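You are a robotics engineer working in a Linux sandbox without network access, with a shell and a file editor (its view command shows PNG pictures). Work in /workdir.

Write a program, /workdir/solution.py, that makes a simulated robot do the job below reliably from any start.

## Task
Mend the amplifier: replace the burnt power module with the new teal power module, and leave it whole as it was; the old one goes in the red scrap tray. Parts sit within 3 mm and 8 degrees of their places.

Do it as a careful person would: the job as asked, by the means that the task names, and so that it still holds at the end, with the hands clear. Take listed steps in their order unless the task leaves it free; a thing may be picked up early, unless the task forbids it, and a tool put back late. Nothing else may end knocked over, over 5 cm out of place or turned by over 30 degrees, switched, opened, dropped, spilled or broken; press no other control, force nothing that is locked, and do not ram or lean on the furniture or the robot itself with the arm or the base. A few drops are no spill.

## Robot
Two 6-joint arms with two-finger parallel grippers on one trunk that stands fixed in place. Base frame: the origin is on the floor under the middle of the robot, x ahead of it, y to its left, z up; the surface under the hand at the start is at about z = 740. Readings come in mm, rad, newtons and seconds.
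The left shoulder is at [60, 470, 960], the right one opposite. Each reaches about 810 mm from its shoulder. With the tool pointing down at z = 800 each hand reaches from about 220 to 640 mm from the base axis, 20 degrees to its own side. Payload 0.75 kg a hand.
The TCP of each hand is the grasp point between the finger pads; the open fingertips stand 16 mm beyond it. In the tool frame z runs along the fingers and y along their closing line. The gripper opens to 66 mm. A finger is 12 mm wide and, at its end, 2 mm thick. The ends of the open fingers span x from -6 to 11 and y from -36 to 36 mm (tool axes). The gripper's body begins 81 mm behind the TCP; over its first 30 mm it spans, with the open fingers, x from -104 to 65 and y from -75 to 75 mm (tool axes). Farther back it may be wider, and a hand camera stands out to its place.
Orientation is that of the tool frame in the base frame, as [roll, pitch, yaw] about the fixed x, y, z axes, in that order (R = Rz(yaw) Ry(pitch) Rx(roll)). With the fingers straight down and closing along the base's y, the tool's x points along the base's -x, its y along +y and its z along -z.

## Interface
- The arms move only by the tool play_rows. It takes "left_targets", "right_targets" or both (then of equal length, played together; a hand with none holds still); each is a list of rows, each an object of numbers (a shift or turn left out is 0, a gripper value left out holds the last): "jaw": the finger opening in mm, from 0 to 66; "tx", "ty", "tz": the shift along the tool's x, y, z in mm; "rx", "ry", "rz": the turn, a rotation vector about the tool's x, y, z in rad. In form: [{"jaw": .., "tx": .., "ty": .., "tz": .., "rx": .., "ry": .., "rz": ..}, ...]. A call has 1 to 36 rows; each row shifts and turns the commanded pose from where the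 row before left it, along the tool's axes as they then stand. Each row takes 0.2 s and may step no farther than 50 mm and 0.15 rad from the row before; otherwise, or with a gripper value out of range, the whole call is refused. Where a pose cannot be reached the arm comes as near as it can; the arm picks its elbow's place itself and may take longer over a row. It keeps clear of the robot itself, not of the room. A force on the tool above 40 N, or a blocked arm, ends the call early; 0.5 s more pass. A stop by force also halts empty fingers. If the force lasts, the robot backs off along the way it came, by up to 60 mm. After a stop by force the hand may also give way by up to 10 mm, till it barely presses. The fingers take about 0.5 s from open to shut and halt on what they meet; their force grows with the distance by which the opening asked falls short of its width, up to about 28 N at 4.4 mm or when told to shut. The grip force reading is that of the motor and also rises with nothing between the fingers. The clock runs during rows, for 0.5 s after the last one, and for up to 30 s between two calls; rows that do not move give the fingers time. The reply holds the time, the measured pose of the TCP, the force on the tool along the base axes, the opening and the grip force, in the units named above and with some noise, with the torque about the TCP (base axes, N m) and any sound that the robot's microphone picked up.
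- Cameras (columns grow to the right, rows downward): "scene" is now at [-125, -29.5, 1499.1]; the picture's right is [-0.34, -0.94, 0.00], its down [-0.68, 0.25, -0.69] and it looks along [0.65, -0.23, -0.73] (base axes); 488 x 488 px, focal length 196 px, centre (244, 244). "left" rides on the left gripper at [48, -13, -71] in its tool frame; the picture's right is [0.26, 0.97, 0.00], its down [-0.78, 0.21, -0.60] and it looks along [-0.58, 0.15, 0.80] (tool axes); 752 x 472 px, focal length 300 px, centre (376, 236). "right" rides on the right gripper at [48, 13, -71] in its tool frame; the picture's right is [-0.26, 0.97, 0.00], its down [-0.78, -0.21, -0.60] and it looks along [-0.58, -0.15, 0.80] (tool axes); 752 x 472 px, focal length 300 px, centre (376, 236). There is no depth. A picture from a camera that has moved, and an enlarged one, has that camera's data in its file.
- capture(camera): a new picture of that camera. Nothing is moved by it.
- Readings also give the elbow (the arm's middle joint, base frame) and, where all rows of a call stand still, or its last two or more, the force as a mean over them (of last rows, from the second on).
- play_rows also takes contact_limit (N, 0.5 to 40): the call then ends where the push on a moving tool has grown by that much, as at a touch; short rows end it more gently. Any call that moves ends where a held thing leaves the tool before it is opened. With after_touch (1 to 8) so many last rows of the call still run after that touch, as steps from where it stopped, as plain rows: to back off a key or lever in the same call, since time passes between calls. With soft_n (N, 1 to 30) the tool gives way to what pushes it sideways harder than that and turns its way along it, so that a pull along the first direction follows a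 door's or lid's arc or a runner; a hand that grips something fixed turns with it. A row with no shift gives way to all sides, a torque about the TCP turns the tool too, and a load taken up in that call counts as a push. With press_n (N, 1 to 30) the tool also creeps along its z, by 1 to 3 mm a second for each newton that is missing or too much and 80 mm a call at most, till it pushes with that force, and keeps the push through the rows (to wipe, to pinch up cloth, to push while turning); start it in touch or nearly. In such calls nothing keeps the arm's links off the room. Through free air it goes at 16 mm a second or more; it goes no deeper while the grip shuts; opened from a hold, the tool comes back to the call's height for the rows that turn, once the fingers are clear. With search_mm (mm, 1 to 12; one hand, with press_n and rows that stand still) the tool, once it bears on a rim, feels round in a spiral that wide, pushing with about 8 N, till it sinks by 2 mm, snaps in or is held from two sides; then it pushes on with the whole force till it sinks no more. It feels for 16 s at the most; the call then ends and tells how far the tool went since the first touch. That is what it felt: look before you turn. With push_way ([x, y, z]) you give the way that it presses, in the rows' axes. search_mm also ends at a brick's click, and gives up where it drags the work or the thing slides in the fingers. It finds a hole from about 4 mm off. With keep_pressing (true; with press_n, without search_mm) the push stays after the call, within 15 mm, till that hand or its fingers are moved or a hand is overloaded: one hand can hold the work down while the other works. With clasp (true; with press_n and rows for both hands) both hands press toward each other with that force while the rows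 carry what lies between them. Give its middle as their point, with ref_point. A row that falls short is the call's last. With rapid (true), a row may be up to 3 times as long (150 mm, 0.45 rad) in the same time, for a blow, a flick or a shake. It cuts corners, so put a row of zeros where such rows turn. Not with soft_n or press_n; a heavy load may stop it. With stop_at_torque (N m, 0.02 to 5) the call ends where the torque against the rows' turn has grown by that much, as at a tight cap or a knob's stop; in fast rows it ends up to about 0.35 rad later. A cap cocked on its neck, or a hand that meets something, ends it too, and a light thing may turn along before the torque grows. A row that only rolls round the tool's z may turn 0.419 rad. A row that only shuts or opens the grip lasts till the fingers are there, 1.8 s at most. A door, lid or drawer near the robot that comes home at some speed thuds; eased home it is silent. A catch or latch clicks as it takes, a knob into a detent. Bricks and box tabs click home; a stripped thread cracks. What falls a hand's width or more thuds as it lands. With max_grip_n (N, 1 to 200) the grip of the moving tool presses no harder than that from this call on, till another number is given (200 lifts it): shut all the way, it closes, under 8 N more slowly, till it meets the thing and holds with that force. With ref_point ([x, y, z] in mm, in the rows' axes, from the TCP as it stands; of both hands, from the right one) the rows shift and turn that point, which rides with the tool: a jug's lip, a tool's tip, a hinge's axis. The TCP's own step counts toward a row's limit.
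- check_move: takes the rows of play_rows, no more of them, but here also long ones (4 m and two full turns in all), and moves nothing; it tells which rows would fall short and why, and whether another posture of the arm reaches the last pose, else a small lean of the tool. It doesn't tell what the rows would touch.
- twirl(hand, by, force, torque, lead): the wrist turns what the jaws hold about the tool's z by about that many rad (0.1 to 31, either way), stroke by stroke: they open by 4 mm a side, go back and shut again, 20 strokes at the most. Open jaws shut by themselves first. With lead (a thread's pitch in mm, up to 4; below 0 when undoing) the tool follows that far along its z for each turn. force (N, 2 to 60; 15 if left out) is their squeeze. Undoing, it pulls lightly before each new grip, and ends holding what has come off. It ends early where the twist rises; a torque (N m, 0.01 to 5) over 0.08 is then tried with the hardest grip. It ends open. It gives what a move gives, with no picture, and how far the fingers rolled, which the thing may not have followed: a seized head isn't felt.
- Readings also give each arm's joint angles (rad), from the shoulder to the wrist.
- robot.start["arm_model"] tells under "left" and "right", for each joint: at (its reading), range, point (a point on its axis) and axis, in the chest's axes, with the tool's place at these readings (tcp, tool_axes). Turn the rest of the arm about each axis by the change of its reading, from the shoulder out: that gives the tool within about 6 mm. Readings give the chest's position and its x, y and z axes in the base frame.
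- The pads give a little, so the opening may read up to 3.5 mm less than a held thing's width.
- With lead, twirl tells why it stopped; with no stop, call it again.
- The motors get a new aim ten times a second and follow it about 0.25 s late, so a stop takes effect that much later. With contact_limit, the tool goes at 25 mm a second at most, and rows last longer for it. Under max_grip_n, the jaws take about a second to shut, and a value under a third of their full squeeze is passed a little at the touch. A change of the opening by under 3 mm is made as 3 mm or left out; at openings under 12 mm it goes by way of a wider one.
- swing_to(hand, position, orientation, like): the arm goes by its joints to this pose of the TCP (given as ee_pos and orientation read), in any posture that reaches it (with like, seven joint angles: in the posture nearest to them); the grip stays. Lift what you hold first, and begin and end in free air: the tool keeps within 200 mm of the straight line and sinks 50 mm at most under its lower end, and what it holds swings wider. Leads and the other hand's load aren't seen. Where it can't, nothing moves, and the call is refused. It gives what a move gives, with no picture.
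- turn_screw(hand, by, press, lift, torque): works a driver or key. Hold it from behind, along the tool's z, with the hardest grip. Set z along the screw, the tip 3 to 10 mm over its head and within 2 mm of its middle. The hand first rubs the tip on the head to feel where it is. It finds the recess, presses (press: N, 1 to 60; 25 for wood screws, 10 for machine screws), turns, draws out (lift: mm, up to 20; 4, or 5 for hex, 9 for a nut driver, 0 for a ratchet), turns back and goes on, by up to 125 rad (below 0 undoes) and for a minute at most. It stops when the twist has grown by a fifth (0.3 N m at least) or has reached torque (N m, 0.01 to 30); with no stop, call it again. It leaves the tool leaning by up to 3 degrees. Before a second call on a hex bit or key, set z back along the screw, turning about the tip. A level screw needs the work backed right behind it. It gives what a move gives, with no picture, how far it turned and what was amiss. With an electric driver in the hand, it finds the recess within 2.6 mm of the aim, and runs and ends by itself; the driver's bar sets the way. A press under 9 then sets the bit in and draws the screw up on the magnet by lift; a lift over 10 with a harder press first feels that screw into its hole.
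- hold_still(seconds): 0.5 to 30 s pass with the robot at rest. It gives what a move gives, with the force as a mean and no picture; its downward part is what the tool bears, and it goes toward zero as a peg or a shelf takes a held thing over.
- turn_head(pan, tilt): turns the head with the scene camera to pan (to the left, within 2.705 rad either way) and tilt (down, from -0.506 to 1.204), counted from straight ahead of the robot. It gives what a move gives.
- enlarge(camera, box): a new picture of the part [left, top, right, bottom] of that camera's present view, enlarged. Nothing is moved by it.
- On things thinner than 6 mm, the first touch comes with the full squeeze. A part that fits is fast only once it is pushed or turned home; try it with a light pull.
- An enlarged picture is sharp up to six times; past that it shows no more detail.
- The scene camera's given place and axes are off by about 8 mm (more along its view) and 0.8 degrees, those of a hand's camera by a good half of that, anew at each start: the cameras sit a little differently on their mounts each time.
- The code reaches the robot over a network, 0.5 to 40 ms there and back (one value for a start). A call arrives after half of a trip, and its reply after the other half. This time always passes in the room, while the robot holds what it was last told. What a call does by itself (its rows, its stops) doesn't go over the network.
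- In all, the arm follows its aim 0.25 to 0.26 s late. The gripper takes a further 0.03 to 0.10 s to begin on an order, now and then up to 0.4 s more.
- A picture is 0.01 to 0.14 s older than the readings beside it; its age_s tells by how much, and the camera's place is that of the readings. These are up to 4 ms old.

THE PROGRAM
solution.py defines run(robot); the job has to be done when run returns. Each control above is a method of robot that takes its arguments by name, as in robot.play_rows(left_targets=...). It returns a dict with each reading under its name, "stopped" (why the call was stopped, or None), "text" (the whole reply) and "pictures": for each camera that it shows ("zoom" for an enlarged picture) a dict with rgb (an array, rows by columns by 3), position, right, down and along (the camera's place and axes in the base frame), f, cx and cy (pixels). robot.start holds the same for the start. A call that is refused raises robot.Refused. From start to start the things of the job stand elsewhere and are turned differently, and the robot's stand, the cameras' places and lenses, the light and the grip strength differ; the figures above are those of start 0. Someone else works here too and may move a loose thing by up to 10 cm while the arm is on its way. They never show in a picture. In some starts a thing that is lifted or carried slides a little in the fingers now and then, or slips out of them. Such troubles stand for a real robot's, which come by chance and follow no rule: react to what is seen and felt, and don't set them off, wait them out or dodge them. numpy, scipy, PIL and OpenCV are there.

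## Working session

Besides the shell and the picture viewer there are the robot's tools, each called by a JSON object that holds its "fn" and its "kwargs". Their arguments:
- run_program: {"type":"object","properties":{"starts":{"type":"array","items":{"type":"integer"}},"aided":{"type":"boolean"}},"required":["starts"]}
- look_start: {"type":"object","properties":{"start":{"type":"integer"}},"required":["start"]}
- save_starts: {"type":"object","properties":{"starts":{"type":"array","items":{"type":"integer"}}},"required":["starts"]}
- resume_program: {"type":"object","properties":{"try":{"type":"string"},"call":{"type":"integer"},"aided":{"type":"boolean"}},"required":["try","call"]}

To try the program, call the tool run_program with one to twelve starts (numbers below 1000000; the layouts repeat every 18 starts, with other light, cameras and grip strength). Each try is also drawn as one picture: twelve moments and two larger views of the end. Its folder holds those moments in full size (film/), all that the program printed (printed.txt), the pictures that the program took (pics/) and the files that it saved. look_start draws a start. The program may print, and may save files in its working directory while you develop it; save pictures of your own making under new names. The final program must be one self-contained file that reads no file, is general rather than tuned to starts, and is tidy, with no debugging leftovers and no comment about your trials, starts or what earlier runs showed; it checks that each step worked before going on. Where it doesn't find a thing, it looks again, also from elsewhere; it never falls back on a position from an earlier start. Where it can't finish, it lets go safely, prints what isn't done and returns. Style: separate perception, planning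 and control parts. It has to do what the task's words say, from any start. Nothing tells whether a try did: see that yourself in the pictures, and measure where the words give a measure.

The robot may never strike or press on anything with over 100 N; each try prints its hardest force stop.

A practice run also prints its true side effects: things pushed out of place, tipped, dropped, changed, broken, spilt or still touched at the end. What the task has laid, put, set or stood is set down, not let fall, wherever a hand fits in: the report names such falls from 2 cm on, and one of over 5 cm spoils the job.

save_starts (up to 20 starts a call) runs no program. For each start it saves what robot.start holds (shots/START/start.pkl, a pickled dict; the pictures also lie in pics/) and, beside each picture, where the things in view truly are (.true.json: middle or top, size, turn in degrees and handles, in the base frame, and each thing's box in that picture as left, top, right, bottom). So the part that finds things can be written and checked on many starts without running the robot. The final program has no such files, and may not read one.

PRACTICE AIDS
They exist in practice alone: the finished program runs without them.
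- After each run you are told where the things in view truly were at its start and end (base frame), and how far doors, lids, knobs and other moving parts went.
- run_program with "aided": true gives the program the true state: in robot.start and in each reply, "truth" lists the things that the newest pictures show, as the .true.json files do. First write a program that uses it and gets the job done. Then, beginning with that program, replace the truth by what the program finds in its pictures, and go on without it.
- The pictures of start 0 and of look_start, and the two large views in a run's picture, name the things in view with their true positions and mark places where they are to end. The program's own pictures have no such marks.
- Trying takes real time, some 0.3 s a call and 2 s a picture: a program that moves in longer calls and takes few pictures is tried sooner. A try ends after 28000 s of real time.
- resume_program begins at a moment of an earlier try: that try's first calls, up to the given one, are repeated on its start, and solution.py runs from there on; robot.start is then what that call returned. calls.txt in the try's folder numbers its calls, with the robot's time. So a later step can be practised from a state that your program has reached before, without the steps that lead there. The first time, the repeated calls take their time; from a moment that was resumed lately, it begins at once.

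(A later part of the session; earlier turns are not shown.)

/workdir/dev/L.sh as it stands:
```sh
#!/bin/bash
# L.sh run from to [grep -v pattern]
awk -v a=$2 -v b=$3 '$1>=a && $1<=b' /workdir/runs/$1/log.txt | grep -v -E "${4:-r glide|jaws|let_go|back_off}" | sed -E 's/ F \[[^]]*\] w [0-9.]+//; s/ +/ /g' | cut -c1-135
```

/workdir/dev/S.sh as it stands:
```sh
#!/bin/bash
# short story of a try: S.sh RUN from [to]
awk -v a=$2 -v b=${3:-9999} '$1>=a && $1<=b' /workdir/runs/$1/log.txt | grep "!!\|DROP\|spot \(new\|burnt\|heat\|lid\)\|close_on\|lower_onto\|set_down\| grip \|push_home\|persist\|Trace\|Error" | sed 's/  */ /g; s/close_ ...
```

{"fn": "run_program", "kwargs": {"starts": [189,181,182,183,184,186], "aided": true}}

```text
start 189: the program ran to its end; ended at 558 s after 534 calls; force stops 0; side effects: none; picture: runs/050_start189/film.png
truly, at the start (base frame, mm): teal power module middle [314.0, -347.0, 750.0], turned 61.0 degrees; amplifier lid middle [355.0, -30.0, 810.0], turned -90.0 degrees; red scrap tray top [425.0, -300.0, 744.0], turned -90.0 degrees; amplifier middle [349.0, -30.0, 770.0], turned -90.0 degrees; module carrier middle [285.0, -245.0, 746.0], turned -90.0 degrees; red scrap tray middle [425.0, -300.0, 753.0], turned -90.0 degrees; leaflet middle [611.0, 26.0, 873.0], turned -106.0 degrees
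truly, at the end (base frame, mm): teal power module middle [356.0, -58.0, 762.0], turned 91.0 degrees; heat sink middle [356.0, -58.0, 782.0], turned -90.0 degrees; amplifier lid middle [356.0, -33.0, 814.0], turned -90.0 degrees; burnt power module middle [427.0, -295.0, 754.0], turned -90.0 degrees; red scrap tray top [425.0, -300.0, 744.0], turned -90.0 degrees; red scrap tray middle [425.0, -300.0, 753.0], turned -90.0 degrees; module carrier middle [285.0, -245.0, 746.0], turned -90.0 degrees; amplifier middle [350.0, -30.0, 770.0], turned -90.0 degrees
DROP the lid out
take off the lid: dropped
DROP the heat sink out
take off the heat sink: dropped
DROP the burnt module out
put the burnt module in the scrap tray: dropped
DROP the new module in
fit the new module: dropped
DROP the heat sink in
refit the heat sink: dropped
refit the lid: stopped in row 7 (right hand): the held thing left the tool; the commanded pose is now the measured one
DROP the lid in
refit the lid: dropped
The amplifier is mended.

start 181: the program ran to its end; ended at 510 s after 477 calls; force stops 0; side effects: none; picture: runs/050_start181/film.png
truly, at the start (base frame, mm): teal power module middle [530.0, -176.0, 750.0], turned 20.0 degrees; amplifier lid middle [455.0, -30.0, 810.0], turned -90.0 degrees; red scrap tray top [525.0, -300.0, 744.0], turned -90.0 degrees; module carrier middle [385.0, -245.0, 746.0], turned -90.0 degrees; red scrap tray middle [525.0, -300.0, 753.0], turned -90.0 degrees; amplifier middle [449.0, -30.0, 770.0], turned -90.0 degrees; leaflet middle [742.0, -54.0, 873.0], turned -93.0 degrees
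truly, at the end (base frame, mm): heat sink middle [457.0, -57.0, 782.0], turned -89.0 degrees; amplifier lid middle [457.0, -29.0, 810.0], turned -89.0 degrees; burnt power module middle [525.0, -295.0, 754.0], turned 90.0 degrees; red scrap tray top [526.0, -300.0, 744.0], turned -90.0 degrees; module carrier middle [385.0, -245.0, 746.0], turned -90.0 degrees; red scrap tray middle [526.0, -300.0, 753.0], turned -90.0 degrees; amplifier middle [451.0, -30.0, 770.0], turned -89.0 degrees
DROP the lid out
take off the lid: dropped
DROP the heat sink out
take off the heat sink: dropped
DROP the burnt module out
put the burnt module in the scrap tray: dropped
DROP the new module in
fit the new module: dropped
DROP the heat sink in
refit the heat sink: dropped
DROP the lid in
refit the lid: dropped
The amplifier is mended.

start 182: the program ran to its end; ended at 664 s after 551 calls; force stops 0; side effects: none; picture: runs/050_start182/film.png
truly, at the start (base frame, mm): teal power module middle [420.0, -188.0, 750.0], turned -107.0 degrees; amplifier lid middle [405.0, -30.0, 810.0], turned -90.0 degrees; red scrap tray top [475.0, -300.0, 744.0], turned -90.0 degrees; amplifier middle [399.0, -30.0, 770.0], turned -90.0 degrees; module carrier middle [335.0, -245.0, 746.0], turned -90.0 degrees; leaflet middle [655.0, -100.0, 873.0], turned -91.0 degrees; red scrap tray middle [475.0, -300.0, 753.0], turned -90.0 degrees
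truly, at the end (base frame, mm): heat sink middle [408.0, -57.0, 782.0], turned -89.0 degrees; amplifier lid middle [407.0, -29.0, 810.0], turned -89.0 degrees; burnt power module middle [479.0, -296.0, 754.0], turned -90.0 degrees; red scrap tray top [475.0, -300.0, 744.0], turned -90.0 degrees; module carrier middle [335.0, -245.0, 746.0], turned -90.0 degrees; red scrap tray middle [475.0, -300.0, 753.0], turned -90.0 degrees; amplifier middle [401.0, -29.0, 770.0], turned -89.0 degrees
DROP the lid out
take off the lid: dropped
DROP the heat sink out
take off the heat sink: dropped
take off the heat sink: stopped in row 14 (right hand): the held thing left the tool; the commanded pose is now the measured one
DROP the burnt module out
put the burnt module in the scrap tray: dropped
put the burnt module in the scrap tray: the fingers cannot get at the burnt module
DROP the new module in
fit the new module: dropped
DROP the heat sink in
refit the heat sink: dropped
refit the lid: stopped in row 6 (right hand): the held thing left the tool; the commanded pose is now the measured one
DROP the lid in
refit the lid: dropped
The amplifier is mended.

start 183: the program ran to its end; ended at 1367 s after 585 calls; force stops 0; side effects: none; picture: runs/050_start183/film.png
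truly, at the start (base frame, mm): teal power module middle [419.0, -162.0, 750.0], turned -146.0 degrees; amplifier lid middle [455.0, -30.0, 810.0], turned -90.0 degrees; red scrap tray top [525.0, -300.0, 744.0], turned -90.0 degrees; amplifier middle [449.0, -30.0, 770.0], turned -90.0 degrees; module carrier middle [385.0, -245.0, 746.0], turned -90.0 degrees; red scrap tray middle [525.0, -300.0, 753.0], turned -90.0 degrees; leaflet middle [750.0, -113.0, 873.0], turned -75.0 degrees
truly, at the end (base frame, mm): teal power module middle [419.0, -162.0, 750.0], turned -146.0 degrees; heat sink middle [503.0, -481.0, 750.0], turned -91.0 degrees; amplifier lid middle [369.0, -479.0, 756.0], turned -91.0 degrees; burnt power module middle [489.0, -38.0, 766.0], turned -94.0 degrees; red scrap tray top [525.0, -300.0, 744.0], turned -90.0 degrees; module carrier middle [385.0, -245.0, 746.0], turned -90.0 degrees; red scrap tray middle [525.0, -300.0, 753.0], turned -90.0 degrees; amplifier middle [451.0, -29.0, 770.0], turned -89.0 degrees
DROP the lid out
take off the lid: dropped
DROP the heat sink out
take off the heat sink: dropped
DROP the burnt module out
put the burnt module in the scrap tray: dropped
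put the burnt module in the scrap tray: the burnt module is hemmed in
put the burnt module in the scrap tray: the burnt module is not found
put the burnt module in the scrap tray: the burnt module is no longer seen where it was
Not done: put the burnt module in the scrap tray; fit the new module; refit the heat sink; refit the lid

start 184: the program ran to its end; ended at 788 s after 561 calls; force stops 0; side effects: none; picture: runs/050_start184/film.png
truly, at the start (base frame, mm): teal power module middle [288.0, -157.0, 750.0], turned 135.0 degrees; amplifier lid middle [405.0, -30.0, 810.0], turned -90.0 degrees; red scrap tray top [475.0, -300.0, 744.0], turned -90.0 degrees; amplifier middle [399.0, -30.0, 770.0], turned -90.0 degrees; red scrap tray middle [475.0, -300.0, 753.0], turned -90.0 degrees; module carrier middle [335.0, -245.0, 746.0], turned -90.0 degrees; leaflet middle [685.0, -87.0, 873.0], turned -94.0 degrees
truly, at the end (base frame, mm): teal power module middle [567.0, -515.0, 756.0], turned 179.0 degrees; heat sink middle [474.0, -466.0, 750.0], turned -90.0 degrees; amplifier lid middle [335.0, -484.0, 756.0], turned -90.0 degrees; burnt power module middle [475.0, -294.0, 754.0], turned 45.0 degrees; red scrap tray top [475.0, -300.0, 744.0], turned -90.0 degrees; module carrier middle [335.0, -245.0, 746.0], turned -90.0 degrees; red scrap tray middle [475.0, -300.0, 753.0], turned -90.0 degrees; amplifier middle [400.0, -29.0, 770.0], turned -90.0 degrees
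DROP the lid out
take off the lid: dropped
DROP the heat sink out
take off the heat sink: dropped
DROP the burnt module out
put the burnt module in the scrap tray: dropped
fit the new module: the new module is no longer seen where it was
DROP the new module in
fit the new module: dropped
fit the new module: the fingers cannot get at the new module
Not done: fit the new module; refit the heat sink; refit the lid

start 186: the program ran to its end; ended at 558 s after 509 calls; force stops 0; side effects: none; picture: runs/050_start186/film.png
truly, at the start (base frame, mm): teal power module middle [428.0, -198.0, 750.0], turned -10.0 degrees; amplifier lid middle [405.0, -30.0, 810.0], turned -90.0 degrees; red scrap tray top [475.0, -300.0, 744.0], turned -90.0 degrees; amplifier middle [399.0, -30.0, 770.0], turned -90.0 degrees; module carrier middle [335.0, -245.0, 746.0], turned -90.0 degrees; red scrap tray middle [475.0, -300.0, 753.0], turned -90.0 degrees
truly, at the end (base frame, mm): heat sink middle [407.0, -57.0, 782.0], turned -89.0 degrees; amplifier lid middle [406.0, -29.0, 810.0], turned -89.0 degrees; burnt power module middle [477.0, -296.0, 754.0], turned 90.0 degrees; red scrap tray top [476.0, -300.0, 744.0], turned -90.0 degrees; module carrier middle [335.0, -245.0, 746.0], turned -90.0 degrees; red scrap tray middle [476.0, -300.0, 753.0], turned -90.0 degrees; amplifier middle [400.0, -29.0, 770.0], turned -89.0 degrees
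DROP the lid out
take off the lid: dropped
DROP the heat sink out
take off the heat sink: dropped
DROP the burnt module out
put the burnt module in the scrap tray: dropped
DROP the new module in
fit the new module: dropped
DROP the heat sink in
refit the heat sink: dropped
DROP the lid in
refit the lid: dropped
The amplifier is mended.
```

```bash
cd /workdir; dev/L.sh 050_start189 490 534 "jaws|let_go|back_off|r glide" | head -60; dev/S.sh 050_start183 200 330;  dev/S.sh 050_start184 290 420
```

```text
 494 fit lid
 494 observe lid
 497 spot lid [345.3 -31.6 805.0 y0.7 t2.0] (0.93, 341) 1 true(356 -34 813 y0 t2)
 498 grasp[0.0 2.8 21.5 y90.0 t0.0] w14 o28 True
 498 close_on lid grasp[0.0 2.8 21.5 y90.0 t0.0] w14 o28 True
 501 spot lid [344.9 -31.6 805.0 y0.6 t2.0] (0.84, 198) 1 true(356 -34 813 y0 t2)
 502 r settle [344.1 -29.0 861.4 y90.8 t0.2] miss 0.8 0.2 0.1 0.1 -0.1 -0.1 True
 508 r settle [345.4 -28.5 826.5 y90.6 t0.0] miss -0.5 -0.3 -0.0 0.0 0.0 0.1 True
 509 spot lid [344.9 -31.5 804.9 y0.7 t1.8] (0.84, 174) 1 true(356 -34 813 y0 t2)
 511 r settle [345.1 -28.9 826.1 y90.7 t0.3] miss -0.2 0.1 0.3 0.2 -0.1 0.0 True
 512 press_in lid [344.9 -31.5 804.9 y0.7 t0.0]
 512 push_home [344.9 -31.5 804.9 y0.7 t0.0]
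 513 r lean -1 [345.0 -29.5 826.2 y90.7 t0.4] miss 0.1 0.6 -0.0 0.1 -0.1 -0.0
 514 r lean -4 [345.0 -29.4 826.2 y90.7 t0.3] miss 0.1 0.5 -0.0 -0.0 -0.1 -0.0
 515 r lean -7 [345.1 -29.3 826.0 y90.7 t0.3] miss 0.0 0.4 0.1 -0.0 -0.0 0.0
 516 r lean -10 [345.1 -29.3 826.0 y90.7 t0.2] miss 0.0 0.4 0.1 -0.1 -0.0 0.0
 517 r lean -13 [345.1 -29.2 825.9 y90.7 t0.1] miss -0.0 0.3 0.2 -0.1 0.1 0.0
 518 r lean -16 [345.0 -29.2 825.9 y90.7 t0.1] miss 0.1 0.3 0.2 -0.1 0.1 0.0
 519 r lean -19 [345.1 -29.0 825.5 y90.7 t0.3] miss -0.0 0.1 0.6 0.0 0.0 0.1
 520 r lean -22 [344.9 -29.3 824.0 y90.7 t0.3] miss 0.2 0.4 2.1 0.1 0.0 0.1
 521 r lean -22 [344.9 -29.3 824.0 y90.7 t0.4] miss 0.2 0.4 2.2 0.1 -0.1 0.1
 522 r lean -25 [345.0 -29.2 823.8 y90.7 t0.3] miss 0.1 0.3 2.3 0.1 0.0 0.0
 523 r lean -28 [345.0 -29.2 823.8 y90.7 t0.3] miss 0.1 0.3 2.3 0.1 0.0 0.0
 524 r lean -31 [344.9 -29.2 823.7 y90.7 t0.3] miss 0.2 0.3 2.4 0.1 0.0 0.0
 527 fit lid
 527 observe lid
 530 spot lid [345.5 -30.4 805.4 y0.7 t1.7] (1.0, 219) 1 true(356 -33 814 y0 t2)
 530 persist draw the hands back
 530 withdraw
 530 recover
 530 end_brace
 534 cpu 64.608500264
 202 spot burnt module None (0.65, 106) 3 true(489 -38 766 y-4 t90)
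 202 spot burnt module CANNOT LIE -15.366217705047006
 202 spot burnt module CANNOT LIE -15.238560415740835
 202 spot burnt module CANNOT LIE -15.279476683795792
 202 spot burnt module CANNOT LIE -14.666316968952515
 202 spot burnt module AGREED [485.1 -25.1 763.8 y179.1 t89.2] [('[485.8 -26.9 765.6 y178.4 t89.2]', 0.94)]
 202 !! choose_grasp Trouble('the fingers cannot get at the burnt module')
 202 !! pick Trouble('the burnt module is hemmed in')
 208 spot burnt module [511.0 -23.4 760.6 y-2.6 t2.0] (0.85, 58) 2 true(489 -38 766 y-4 t90)
 208 spot burnt module CANNOT LIE 10.251715228385933
 208 spot burnt module CANNOT LIE -15.382887112719459
 208 spot burnt module CANNOT LIE -14.559891324961313
 208 spot burnt module CANNOT LIE -14.872952121391165
 208 spot burnt module CANNOT LIE -15.059619372838029
 208 spot burnt module CANNOT LIE -15.491680498398523
 208 spot burnt module CANNOT LIE -7.3865035268318024
 208 spot burnt module CANNOT LIE -13.177834462682824
 208 spot burnt module CANNOT LIE -15.412660178063902
 208 spot burnt module CANNOT LIE 14.175890834666529
 208 spot burnt module CANNOT LIE -15.438349477431302
 208 spot burnt module CANNOT LIE 19.750031346472927
 208 spot burnt module AGREED [509.0 -22.6 763.9 y3.4 t62.5] [('[506.2 -24.4 767.2 y3.9 t66.8]', 1.04)]
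 208 !! choose_grasp Trouble('the fingers cannot get at the burnt module')
 208 !! pick Trouble('the burnt module is hemmed in')
 216 spot burnt module [511.9 -13.6 771.0 y-1.9 t2.7] (0.84, 56) 6 true(489 -38 766 y-4 t90)
 219 spot burnt module None (0.0, 108) 4 true(489 -38 766 y-4 t90)
 222 spot burnt module None (0.0, 108) 5 true(489 -38 766 y-4 t90)
 222 spot burnt module AGREED None [('[420.4 -151.4 761.3 y-54.8 t0.3]', 1.19)]
 225 spot burnt module [516.1 -11.9 759.2 y-2.1 t1.5] (0.8, 50) 4 true(489 -38 766 y-4 t90)
 228 spot burnt module None (0.65, 108) 3 true(489 -38 766 y-4 t90)
 231 spot burnt module None (0.0, 108) 4 true(489 -38 766 y-4 t90)
 231 spot burnt module CANNOT LIE -15.481976411216579
 231 spot burnt module CANNOT LIE -15.097095987766238
 231 spot burnt module CANNOT LIE -15.169868040520555
 231 spot burnt module AGREED None [('T[485.2 -26.6 768.4 y177.6 t89.3]', 0.99)]
 236 spot burnt module None (0.0, 108) 6 true(489 -38 766 y-4 t90)
 239 spot burnt module None (0.0, 108) 6 true(489 -38 766 y-4 t90)
 242 spot burnt module None (0.0, 108) 6 true(489 -38 766 y-4 t90)
 242 spot burnt module AGREED None [('[421.7 -151.4 760.7 y122.9 t3.9]', 0.92)]
 247 spot burnt module None (0.0, 108) 6 true(489 -38 766 y-4 t90)
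 250 spot burnt module None (0.43, 90) 6 true(489 -38 766 y-4 t90)
 253 spot burnt module None (0.0, 108) 6 true(489 -38 766 y-4 t90)
 253 spot burnt module CANNOT LIE 19.758083480576374
 253 spot burnt module CANNOT LIE 31.836443833370964
 253 spot burnt module CANNOT LIE 13.348909255024864
 253 spot burnt module AGREED None [('[239.7 -162.5 762.6 y-9.7 t47.6]', 0.73)]
 258 spot burnt module None (0.0, 108) 6 true(489 -38 766 y-4 t90)
 261 spot burnt module None (0.0, 108) 4 true(489 -38 766 y-4 t90)
 264 spot burnt module None (0.0, 108) 6 true(489 -38 766 y-4 t90)
 264 spot burnt module AGREED None [('[374.4 -249.4 759.8 y-179.4 t27.1]', 0.88)]
 264 !! observe Trouble('the burnt module is not found')
 272 spot burnt module None (0.0, 108) 4 true(489 -38 766 y-4 t90)
 275 spot burnt module None (0.0, 108) 5 true(489 -38 766 y-4 t90)
 278 spot burnt module None (0.68, 31) 5 true(489 -38 766 y-4 t90)
 278 spot burnt module AGREED None [('[420.3 -151.7 761.1 y-55.0 t0.6]', 1.19)]
 281 spot burnt module None (0.0, 108) 2 true(489 -38 766 y-4 t90)
 284 spot burnt module None (0.0, 108) 3 true(489 -38 766 y-4 t90)
 287 spot burnt module None (0.0, 108) 2 true(489 -38 766 y-4 t90)
 287 spot burnt module CANNOT LIE -7.8268991900988
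 287 spot burnt module CANNOT LIE -7.401232227473315
 287 spot burnt module CANNOT LIE -8.023704699087489
 287 spot burnt module CANNOT LIE -9.745572385767332
 287 spot burnt module CANNOT LIE -9.174628243863935
 287 spot burnt module CANNOT LIE -9.695380499810199
 287 spot burnt module CANNOT LIE -9.929002987595936
 287 spot burnt module CANNOT LIE -9.567405305287934
 287 spot burnt module CANNOT LIE -9.988985652558995
 287 spot burnt module CANNOT LIE -9.048181121705625
 287 spot burnt module CANNOT LIE -9.618014369310686
 287 spot burnt module CANNOT LIE -9.265852397022968
 287 spot burnt module CANNOT LIE -9.997391333956898
 287 spot burnt module CANNOT LIE -9.939084423970712
 287 spot burnt module CANNOT LIE -9.987953804260655
 287 spot burnt module CANNOT LIE -8.79230103766156
 287 spot burnt module CANNOT LIE -9.352733150457937
 287 spot burnt module CANNOT LIE -9.963678479138707
 287 spot burnt module CANNOT LIE -9.846831936986518
 287 spot burnt module CANNOT LIE -9.128962164519976
 287 spot burnt module CANNOT LIE -9.512429927920152
 287 spot burnt module CANNOT LIE -9.781421885777831
 287 spot burnt module CANNOT LIE -9.935569131562033
 287 spot burnt module CANNOT LIE -9.308104878075483
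 287 spot burnt module CANNOT LIE -9.003273455831163
 287 spot burnt module CANNOT LIE -9.585586956603038
 287 spot burnt module CANNOT LIE -9.488738439330291
 287 spot burnt module CANNOT LIE -9.987931847164532
 287 spot burnt module CANNOT LIE -9.02360126957683
 287 spot burnt module CANNOT LIE -8.829968564964474
 287 spot burnt module CANNOT LIE -9.916017732451337
 287 spot burnt module CANNOT LIE -9.90801333803904
 287 spot burnt module CANNOT LIE -9.789110645709457
 287 spot burnt module CANNOT LIE -9.567541796860269
 287 spot burnt module CANNOT LIE -9.946389657120903
 287 spot burnt module CANNOT LIE -9.646171021037844
 287 spot burnt module CANNOT LIE -9.652058249851962
 287 spot burnt module CANNOT LIE -8.832020473513637
 287 spot burnt module CANNOT LIE -9.84278809264788
 287 spot burnt module CANNOT LIE -9.904333201416193
 287 spot burnt module CANNOT LIE -9.415309730996455
 287 spot burnt module CANNOT LIE -9.462615353264368
 287 spot burnt module CANNOT LIE -9.26276973321842
 287 spot burnt module CANNOT LIE -9.835424048891468
 287 spot burnt module CANNOT LIE -9.950803077235832
 287 spot burnt module CANNOT LIE -9.974533416197232
 287 spot burnt module CANNOT LIE -9.968059630915263
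 287 spot burnt module CANNOT LIE -9.934657852856276
 287 spot burnt module CANNOT LIE -8.729799165885083
 287 spot burnt module CANNOT LIE -7.57183664559841
 287 spot burnt module AGREED None []
 290 spot burnt module None (0.0, 108) 4 true(489 -38 766 y-4 t90)
 293 spot burnt module None (0.0, 108) 6 true(489 -38 766 y-4 t90)
 296 spot burnt module None (0.0, 108) 6 true(489 -38 766 y-4 t90)
 296 spot burnt module AGREED None [('[373.9 -248.4 759.6 y-177.0 t23.5]', 0.81)]
 299 spot burnt module None (0.0, 108) 5 true(489 -38 766 y-4 t90)
 302 spot burnt module None (0.0, 108) 6 true(489 -38 766 y-4 t90)
 305 spot burnt module None (0.0, 108) 6 true(489 -38 766 y-4 t90)
 305 spot burnt module AGREED None [('[420.6 -151.7 761.0 y-55.1 t2.6]', 0.99)]
 308 spot burnt module None (0.0, 108) 3 true(489 -38 766 y-4 t90)
 311 spot burnt module None (0.0, 108) 4 true(489 -38 766 y-4 t90)
 314 spot burnt module [509.3 -35.2 764.5 y-3.7 t3.2] (0.95, 48) 2 true(489 -38 766 y-4 t90)
 314 spot burnt module CANNOT LIE -15.390099741010772
 314 spot burnt module CANNOT LIE -15.4173476106414
 314 spot burnt module CANNOT LIE -15.420851182672209
 314 spot burnt module AGREED None [('T[485.3 -26.6 767.3 y176.4 t89.1]', 0.96)]
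 319 spot burnt module None (0.53, 65) 6 true(489 -38 766 y-4 t90)
 322 spot burnt module None (0.0, 108) 6 true(489 -38 766 y-4 t90)
 325 spot burnt module None (0.0, 108) 6 true(489 -38 766 y-4 t90)
 325 spot burnt module CANNOT LIE 13.468895260791328
 325 spot burnt module CANNOT LIE 13.051219549771304
 325 spot burnt module CANNOT LIE 16.40112289110141
 325 spot burnt module CANNOT LIE 20.827236175955022
 325 spot burnt module CANNOT LIE 25.96689050701241
 325 spot burnt module CANNOT LIE 12.085225430076804
 325 spot burnt module CANNOT LIE 22.452214524875103
 325 spot burnt module AGREED None [('T[218.9 -75.6 762.7 y153.4 t65.6]', 0.71)]
 330 spot burnt module None (0.0, 108) 6 true(489 -38 766 y-4 t90)
 300 grip -0.1 -0.3 0.7 -0.3 -0.6 -0.2 load [375.9 -167.8 842.1 y47.3 t0.3] true(384 -172 831 y47 t1)
 303 grip -0.1 -0.5 0.9 -0.1 -0.7 -0.2 load [398.8 -52.2 801.7 y1.3 t0.6] true(408 -56 791 y1 t0)
 308 grip -0.1 -0.5 0.9 -0.1 -0.8 -0.3 load [399.1 -52.7 787.8 y1.3 t0.3] true(408 -56 777 y1 t1)
 308 push_home [399.3 -52.8 772.9 y1.4 t0.0]
 309 DROP the new module in [400.0 -51.9 792.1 y1.2 t0.2]
 313 !! push_home Trouble('dropped')
 324 spot new module None (0.51, 164) 2 true(413 -57 765 y0 t58)
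 327 spot new module None (0.6, 85) 3 true(413 -57 765 y0 t58)
 330 spot new module None (0.38, 83) 4 true(413 -57 765 y0 t58)
 330 spot new module AGREED [412.3 -52.8 771.4 y1.0 t59.1] [('[411.5 -52.5 769.8 y3.3 t64.5]', 1.11)]
 331 new module grasp[-22.9 2.1 -6.7 y-120.0 t90.0] w13 o21 False
 335 spot new module None (0.55, 189) 1 true(413 -57 765 y0 t58)
 335 !! confirm Trouble('the new module is no longer seen where it was')
 344 spot new module [411.9 -52.9 767.5 y-3.1 t68.4] (0.86, 197) 2 true(413 -57 765 y0 t58)
 347 spot new module [409.7 -50.3 773.6 y20.3 t64.3] (0.83, 182) 2 true(413 -57 765 y0 t58)
 350 spot new module [412.6 -53.0 772.5 y0.8 t58.1] (0.92, 164) 1 true(413 -57 765 y0 t58)
 350 !! choose_grasp Trouble('the fingers cannot get at the new module')
 374 spot new module None (0.57, 178) 2 true(433 -54 766 y11 t90)
 377 spot new module None (0.51, 109) 3 true(433 -54 766 y11 t90)
 380 spot new module None (0.57, 84) 3 true(433 -54 766 y11 t90)
 380 spot new module CANNOT LIE -15.472603990590642
 380 spot new module CANNOT LIE -15.370760044945996
 380 spot new module AGREED T[434.0 -48.3 767.4 y11.5 t87.8] [('[434.3 -47.9 768.4 y12.7 t88.5]', 1.04)]
 381 new module grasp[-22.7 -2.8 -6.7 y-90.0 t90.0] w13 o21 False
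 384 spot new module [434.5 -48.6 767.2 y11.4 t89.8] (0.84, 175) 1 true(433 -54 766 y11 t90)
 392 spot new module T[435.0 -49.2 766.3 y11.1 t89.9] (0.74, 106) 1 true(433 -54 766 y11 t90)
 403 grip -0.6 0.8 0.3 0.4 -0.5 -3.1 load [436.4 -52.0 835.0 y9.9 t89.0] true(435 -58 833 y11 t90)
 407 grip 4.0 -0.0 0.2 -0.2 -0.6 -3.2 load [561.8 -498.9 779.9 y89.8 t89.9] true(566 -515 777 y89 t91)
 407 lower_onto [560.0 -498.2 756.0 y90.0 t90.0]
```

```bash
cd /workdir && wc -l src/*.py && cat src/80_job.py
```

```text
   15 src/00_head.py
  110 src/10_geometry.py
  256 src/20_edges.py
  135 src/30_shapes.py
   87 src/35_things.py
  178 src/40_view.py
  126 src/42_tumbled.py
   95 src/45_cameras.py
   51 src/50_chain.py
   83 src/52_room.py
  176 src/54_plans.py
  164 src/60_arm.py
  207 src/70_hand.py
  336 src/80_job.py
 2019 total
# ---------------------------------------------------------------------------
# Control: the job
# ---------------------------------------------------------------------------

ROUNDS = 12     # of looking and acting, for each step
UNMOVED = spread(0.4, 0.1)      # how far the case may seem to be from where it was just measured
LEFT_REST = pointing_down((280, 300, 1000), 0)
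LEFT_LOOKOUTS = [pointing_down(place, 0) for place in ((330, 300, 900), (330, 200, 940))]
RIGHT_LOOKOUTS = [pointing_down(place, 0) for place in ((300, -480, 920), (330, -400, 900))]
SURVEY = [pointing_down(place, yaw) for place, yaw in (((290, -250, 980), 20), ((380, -480, 960), 90), ((300, -470, 960), 0))]
# Tool poses in the amplifier's frame, from which each arm's joints are calibrated
RIGHT_STATIONS = [pointing_down((-100, 10, 110), 0), pointing_down((-60, -90, 100), 45),
                  pointing_down((0, -140, 100), 90), pointing_down((0, -50, 70), 90)]
LEFT_STATIONS = [pointing_down((-30, 100, 100), -70), pointing_down((-10, 70, 60), -90, -15),
                 pointing_down((-75, 40, 80), -10), pointing_down((-10, 90, 60), -90, -30)]
# The left hand's shut fingertips on the transformer; the two hands lean away from each other
BRACE = pointing_down((0, 46, -18.3), -90, -42) @ pose((-8.4, 0, -16.6))
BRACE_WAIT = shifted(BRACE, (0, 70, 80))
UNPLUGGING = grasp_of(OLD, OLD.holds[0], flip=180, lean=15, spare=14)


class Job:
    """Each step looks, and tells if its goal is met; if not, it acts once."""

    def __init__(self, robot):
        self.robot, self.room, self.head = robot, Room(), Head(robot)
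        self.left, self.right = Hand(robot, "left", self.room), Hand(robot, "right", self.room)
        self.snapped = set()
        self.setbacks = 0       # in the present step; they make the hand look from other sides
        self.braced = None      # the case as the left hand sees it, while that hand is at it
        self.steps = [("find the amplifier", self.get_ready),
                      ("take off the lid", lambda: self.set_aside(LID)),
                      ("take off the heat sink", lambda: self.set_aside(SINK)),
                      ("put the burnt module in the scrap tray", self.scrap),
                      ("fit the new module", lambda: self.fit(NEW)),
                      ("refit the heat sink", lambda: self.fit(SINK)),
                      ("refit the lid", lambda: self.fit(LID))]

    def run(self):
        while self.steps and self.persist(*self.steps[0]):
            self.steps.pop(0)
        self.persist("draw the hands back", self.withdraw)
        print("Not done: " + "; ".join(name for name, _ in self.steps) if self.steps else "The amplifier is mended.")

    def persist(self, name, step):
        troubled, self.setbacks = False, 0
        for _ in range(ROUNDS):
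            try:
                if troubled:
                    self.recover()
                troubled = False
                if step():
                    return True
            except (Trouble, self.robot.Refused) as trouble:
                print(f"{name}: {trouble}")
                troubled, self.setbacks = True, self.setbacks + 1
        return False

    # Steps

    def get_ready(self):
        for hand, rest in ((self.left, LEFT_REST), (self.right, RIGHT_LOOKOUTS[0])):
            hand.arm.anchor()
            hand.arm.glide(rest)
        view = self.head.look()
        rough = next((at for at in view.places(LID) if at[2, 3] > RIM), None)
        self.calibrate_camera(self.right, RIGHT_LOOKOUTS)
        if rough is None:
            raise Trouble("the amplifier is not seen")
        self.room.poses.update({LID: rough, CASE: rough @ inverse(LID.seated(np.eye(4)))})
        self.room.update(LID, self.right.calibrate_joints(LID, rough, self.varied(RIGHT_STATIONS)))
        case = self.room.poses[CASE]
        self.room.poses.update({part: part.seated(case) for part in (SINK, OLD)})
        self.head.correct(rough, self.room.poses[LID])
        view.place = self.head.place
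        self.head.map_mat(view)
        view.hide(self.room.poses)
        for thing in (TRAY, NEW, CARRIER):
            for at in itertools.islice(view.places(thing), 1):
                self.room.poses[thing] = at
                view.hide({thing: at})
        foot = view.backdrop(((case[0, 3] + 70, -540), (case[0, 3] + 380, 240)))
        if foot:
            self.room.add_backdrop(*foot)
        return True

    def set_aside(self, part):
        self.observe(part)
        if self.room.is_aside(part):
            return True
        self.pick(part)
        self.park()

    def scrap(self):
        hand, room = self.right, self.room
        case = room.poses[CASE]
        if room.is_home(OLD):
            self.prepare_brace()
        self.observe(OLD)
        if not room.is_home(OLD):
            self.end_brace()
            self.look_round(OLD)
            if TRAY in room.poses and room.is_in(OLD, TRAY):
                return True
        elif self.braced is None or not is_near(case, room.poses[CASE], 6, 4):
            raise Trouble("the amplifier has been moved")
        self.pick(OLD)
        floor = raised(self.observe(TRAY), -TRAY_DEPTH)
        at = hand.first_reachable(resting_on(floor @ flat(0, 0, 0, k * np.pi / 4), hand.grasp) for k in (0, -1, -2, 1))
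        hand.travel(raised(at, 45) @ inverse(hand.grip))
        hand.check_grip()
        hand.confirm(TRAY)
        hand.lower_onto(at)

    def fit(self, part):
        hand, room = self.right, self.room
        if part in self.snapped:
            self.observe(part)
            if room.is_home(part, 0.7 * part.entry):
                return True
            self.snapped.remove(part)
        ready = part is not LID or room.is_aside(LID)
        if ready:
            self.gauge_case(part)
        at = self.observe(part)
        if room.is_home(part):      # it has dropped into its seat
            hand.close_on(part, hand.choose_grasp(part))
            self.press_in(part, twin_near(part.seated(room.poses[CASE]), at))
            return False
        if part is NEW:
            self.look_round(part)
        self.pick(part)
        seat = plan_seat(room, hand.chain, part, hand.grasp)
        if hand.is_losing_grip:
            hand.lower_onto(hand.origin)
        elif ready and seat is not None:
            self.seat(part, seat)
        else:
            self.park()

    def withdraw(self):
        self.recover()
        self.right.travel(RIGHT_LOOKOUTS[0])
        return True

    # Looking

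    def varied(self, stations):
        """After a setback, the same stations a little to one side."""
        angle = 2.4 * self.setbacks
        return [shifted(station, np.array([np.cos(angle), np.sin(angle), 1]) * 15 * (angle > 0)) for station in stations]

    def calibrate_camera(self, hand, lookouts):
        for lookout in lookouts:
            hand.travel(lookout)
            if hand.calibrate_camera():
                return
        raise Trouble("the fingers are not seen")

    def guesses(self, thing):
        """Where to look for a thing: where it was, where the head sees it, in the case, where the hand sees it."""
        if thing in self.room.poses:
            yield self.room.poses[thing]
        self.right.travel(RIGHT_LOOKOUTS[0])
        view = self.head.look()
        view.hide(self.room.poses, but=thing)
        yield from itertools.islice(view.places(thing), 5)
        if thing in PARTS:
            yield thing.seated(self.room.poses[CASE])
        for station in SURVEY:
            self.right.travel(station)
            yield from itertools.islice(self.right.look(thing).places(thing), 2)

    def observe(self, thing):
        """Go and measure where a thing is."""
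        hand, room, tried = self.right, self.room, []
        if thing in PARTS and thing is not LID and room.is_home(thing):
            self.observe(CASE)
            with contextlib.suppress(Trouble):
                return hand.confirm(thing)
        for guess in self.guesses(thing):
            if any(is_near(guess, other, 35, 180) for other in tried):
                continue
            tried.append(guess)
            at = self.measure(thing, guess)
            if at is not None:
                room.update(thing, twin_near(at, room.poses.get(thing, guess)))
                return room.poses[thing]
        raise Trouble(f"{thing.name} is not found")

    def measure(self, thing, guess):
        """Look round a guessed pose, from up to three sides; gives the thing's pose or None."""
        hand, room, views = self.right, self.room, []
        viewpoints = collections.deque(plan_viewpoints(room, hand.chain, hand.points, guess, 10 + thing.half[1] / 2))
        viewpoints.rotate(-(self.setbacks // 2) * (thing in PARTS))
        for viewpoint in itertools.islice(filter(hand.can_go, viewpoints), 3):
            hand.travel(viewpoint)
            views.append(hand.look(thing))
            fit = views[-1].best_fit(thing, guess)
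            if fit and is_plain(fit, guess) and (thing not in PARTS or room.can_lie(thing, fit.pose)):
                return fit.pose
            if fit and thing not in PARTS:
                guess = fit.pose
        if not views or thing not in PARTS:
            return None
        scored = tumbled_poses(thing, views, guess[:3, 3], room.backdrops)
        return confirmed_pose(thing, views, [(at, score) for at, score in scored if room.can_lie(thing, at)])

    def look_round(self, thing):
        """Note where the thing's neighbours are now."""
        here = self.room.poses[thing]
        for other in (TRAY, CARRIER):
            was = self.room.poses.get(other, flat(*here[:2, 3], other.levels[0]))
            if np.linalg.norm((was - here)[:2, 3]) < 120 + other.half[1]:
                at = self.right.look(other).spot(other, was)
                if at is not None and not is_near(at, was, 10, 5):
                    self.room.update(other, level(at))

    def gauge_case(self, part):
        """A part in the hand hides much of the case, so measure that beforehand; for the lid,
        which hides it all, from where the hand will then be."""
        hand, case = self.right, self.observe(CASE)
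        if part is LID:
            grasp = hand.choose_grasp(LID)
            seat = plan_seat(self.room, hand.chain, LID, grasp)
            if seat is not None:
                hand.travel(raised(case @ seat @ grasp.tool, 12))
                hand.confirm(CASE, slack=UNMOVED)

    # Handling

    def pick(self, part):
        hand, plugged = self.right, self.room.is_home(part)
        try:
            grasp = UNPLUGGING if self.braced is not None else hand.choose_grasp(part)
        except Trouble:
            if not plugged:
                hand.drag(*plan_drag(self.room, hand.chain, part))
            raise
        hand.close_on(part, grasp)
        start = hand.arm.tool
        if self.braced is not None:
            self.brace()
            hand.unplug(57)
            self.end_brace()
        elif plugged:
            hand.unplug()
        hand.lift(start)

    def park(self):
        """Set the held part down on bare mat, or else where it was taken."""
        hand, view = self.right, self.head.look()
        view.hide({hand.held: hand.load})
        self.head.map_mat(view)
        places = plan_parking(self.room, hand.chain, hand.held, hand.grasp, self.head.grid, self.head.bare)
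        at = hand.first_reachable(itertools.chain(places, [hand.origin]))
        hand.travel(raised(at, 25) @ inverse(hand.grip))
        hand.check_grip()
        hand.lower_onto(at)

    def seat(self, part, seat):
        hand, room = self.right, self.room

        def goal(above):
            return raised(room.poses[CASE] @ seat, part.entry + above) @ inverse(hand.grip)

        hand.travel(goal(25))
        for above, within in ((20, FAIR), (8, FINE)):
            hand.arm.glide(goal(above), pace=8)
            hand.arm.settle(goal(above), within)
            hand.check_grip()
            if part is not LID and above > 10:
                hand.confirm(CASE, slack=UNMOVED)
        hand.arm.settle(goal(7))
        self.press_in(part, room.poses[CASE] @ seat)

    def press_in(self, part, at):
        hand = self.right
        if not hand.push_home(at):
            hand.arm.relax()
            hand.unplug()
            raise Trouble(f"{part.name} does not go home")
        self.snapped.add(part)
        hand.let_go()
        self.room.poses[part] = at

    def prepare_brace(self):
        self.right.travel(RIGHT_LOOKOUTS[0])
        self.calibrate_camera(self.left, LEFT_LOOKOUTS)
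        self.braced = self.left.calibrate_joints(CASE, self.room.poses[CASE], self.varied(LEFT_STATIONS))
        self.left.arm.glide(self.braced @ BRACE_WAIT)
        self.left.arm.jaws(0)

    def brace(self):
        arm, goal = self.left.arm, self.braced @ BRACE
        arm.glide(raised(goal, 30), pace=15)
        arm.settle(raised(goal, 30), FAIR)
        arm.glide(raised(goal, 5), pace=6)
        for force in (2, 6, 12, 18):
            arm.lean(goal, -force)
        if abs(arm.tool[2, 3] - goal[2, 3]) > 9:
            raise Trouble("the left hand does not find the transformer")

    def end_brace(self):
        if self.braced is not None:
            arm = self.left.arm
            arm.relax()
            arm.glide(raised(arm.tool, 25), self.braced @ BRACE_WAIT, pace=15)
            arm.glide(LEFT_REST)
            self.braced = None

    def recover(self):
        """Get both hands empty and into free air."""
        hand = self.right
        if hand.is_holding and is_near(hand.load, hand.held.seated(self.room.poses[CASE]), 8, 8):
            hand.let_go()
        self.end_brace()
        if hand.is_holding:
            hand.arm.glide(cruising(self.room, hand.points, hand.arm.tool), pace=10)
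            hand.arm.anchor()
            with contextlib.suppress(Trouble):
                self.park()
        if hand.is_holding:
            hand.set_down()
        elif hand.held:
            self.room.poses[hand.held] = flat(*hand.load[:2, 3], hand.held.levels[-1], yaw_of(hand.load))
            hand.held = None
        if hand.grasp:
            hand.back_off()
        hand.arm.glide(cruising(self.room, hand.points, hand.arm.tool))
        hand.arm.anchor()
        hand.arm.jaws(66)


def run(robot):
    Job(robot).run()
```

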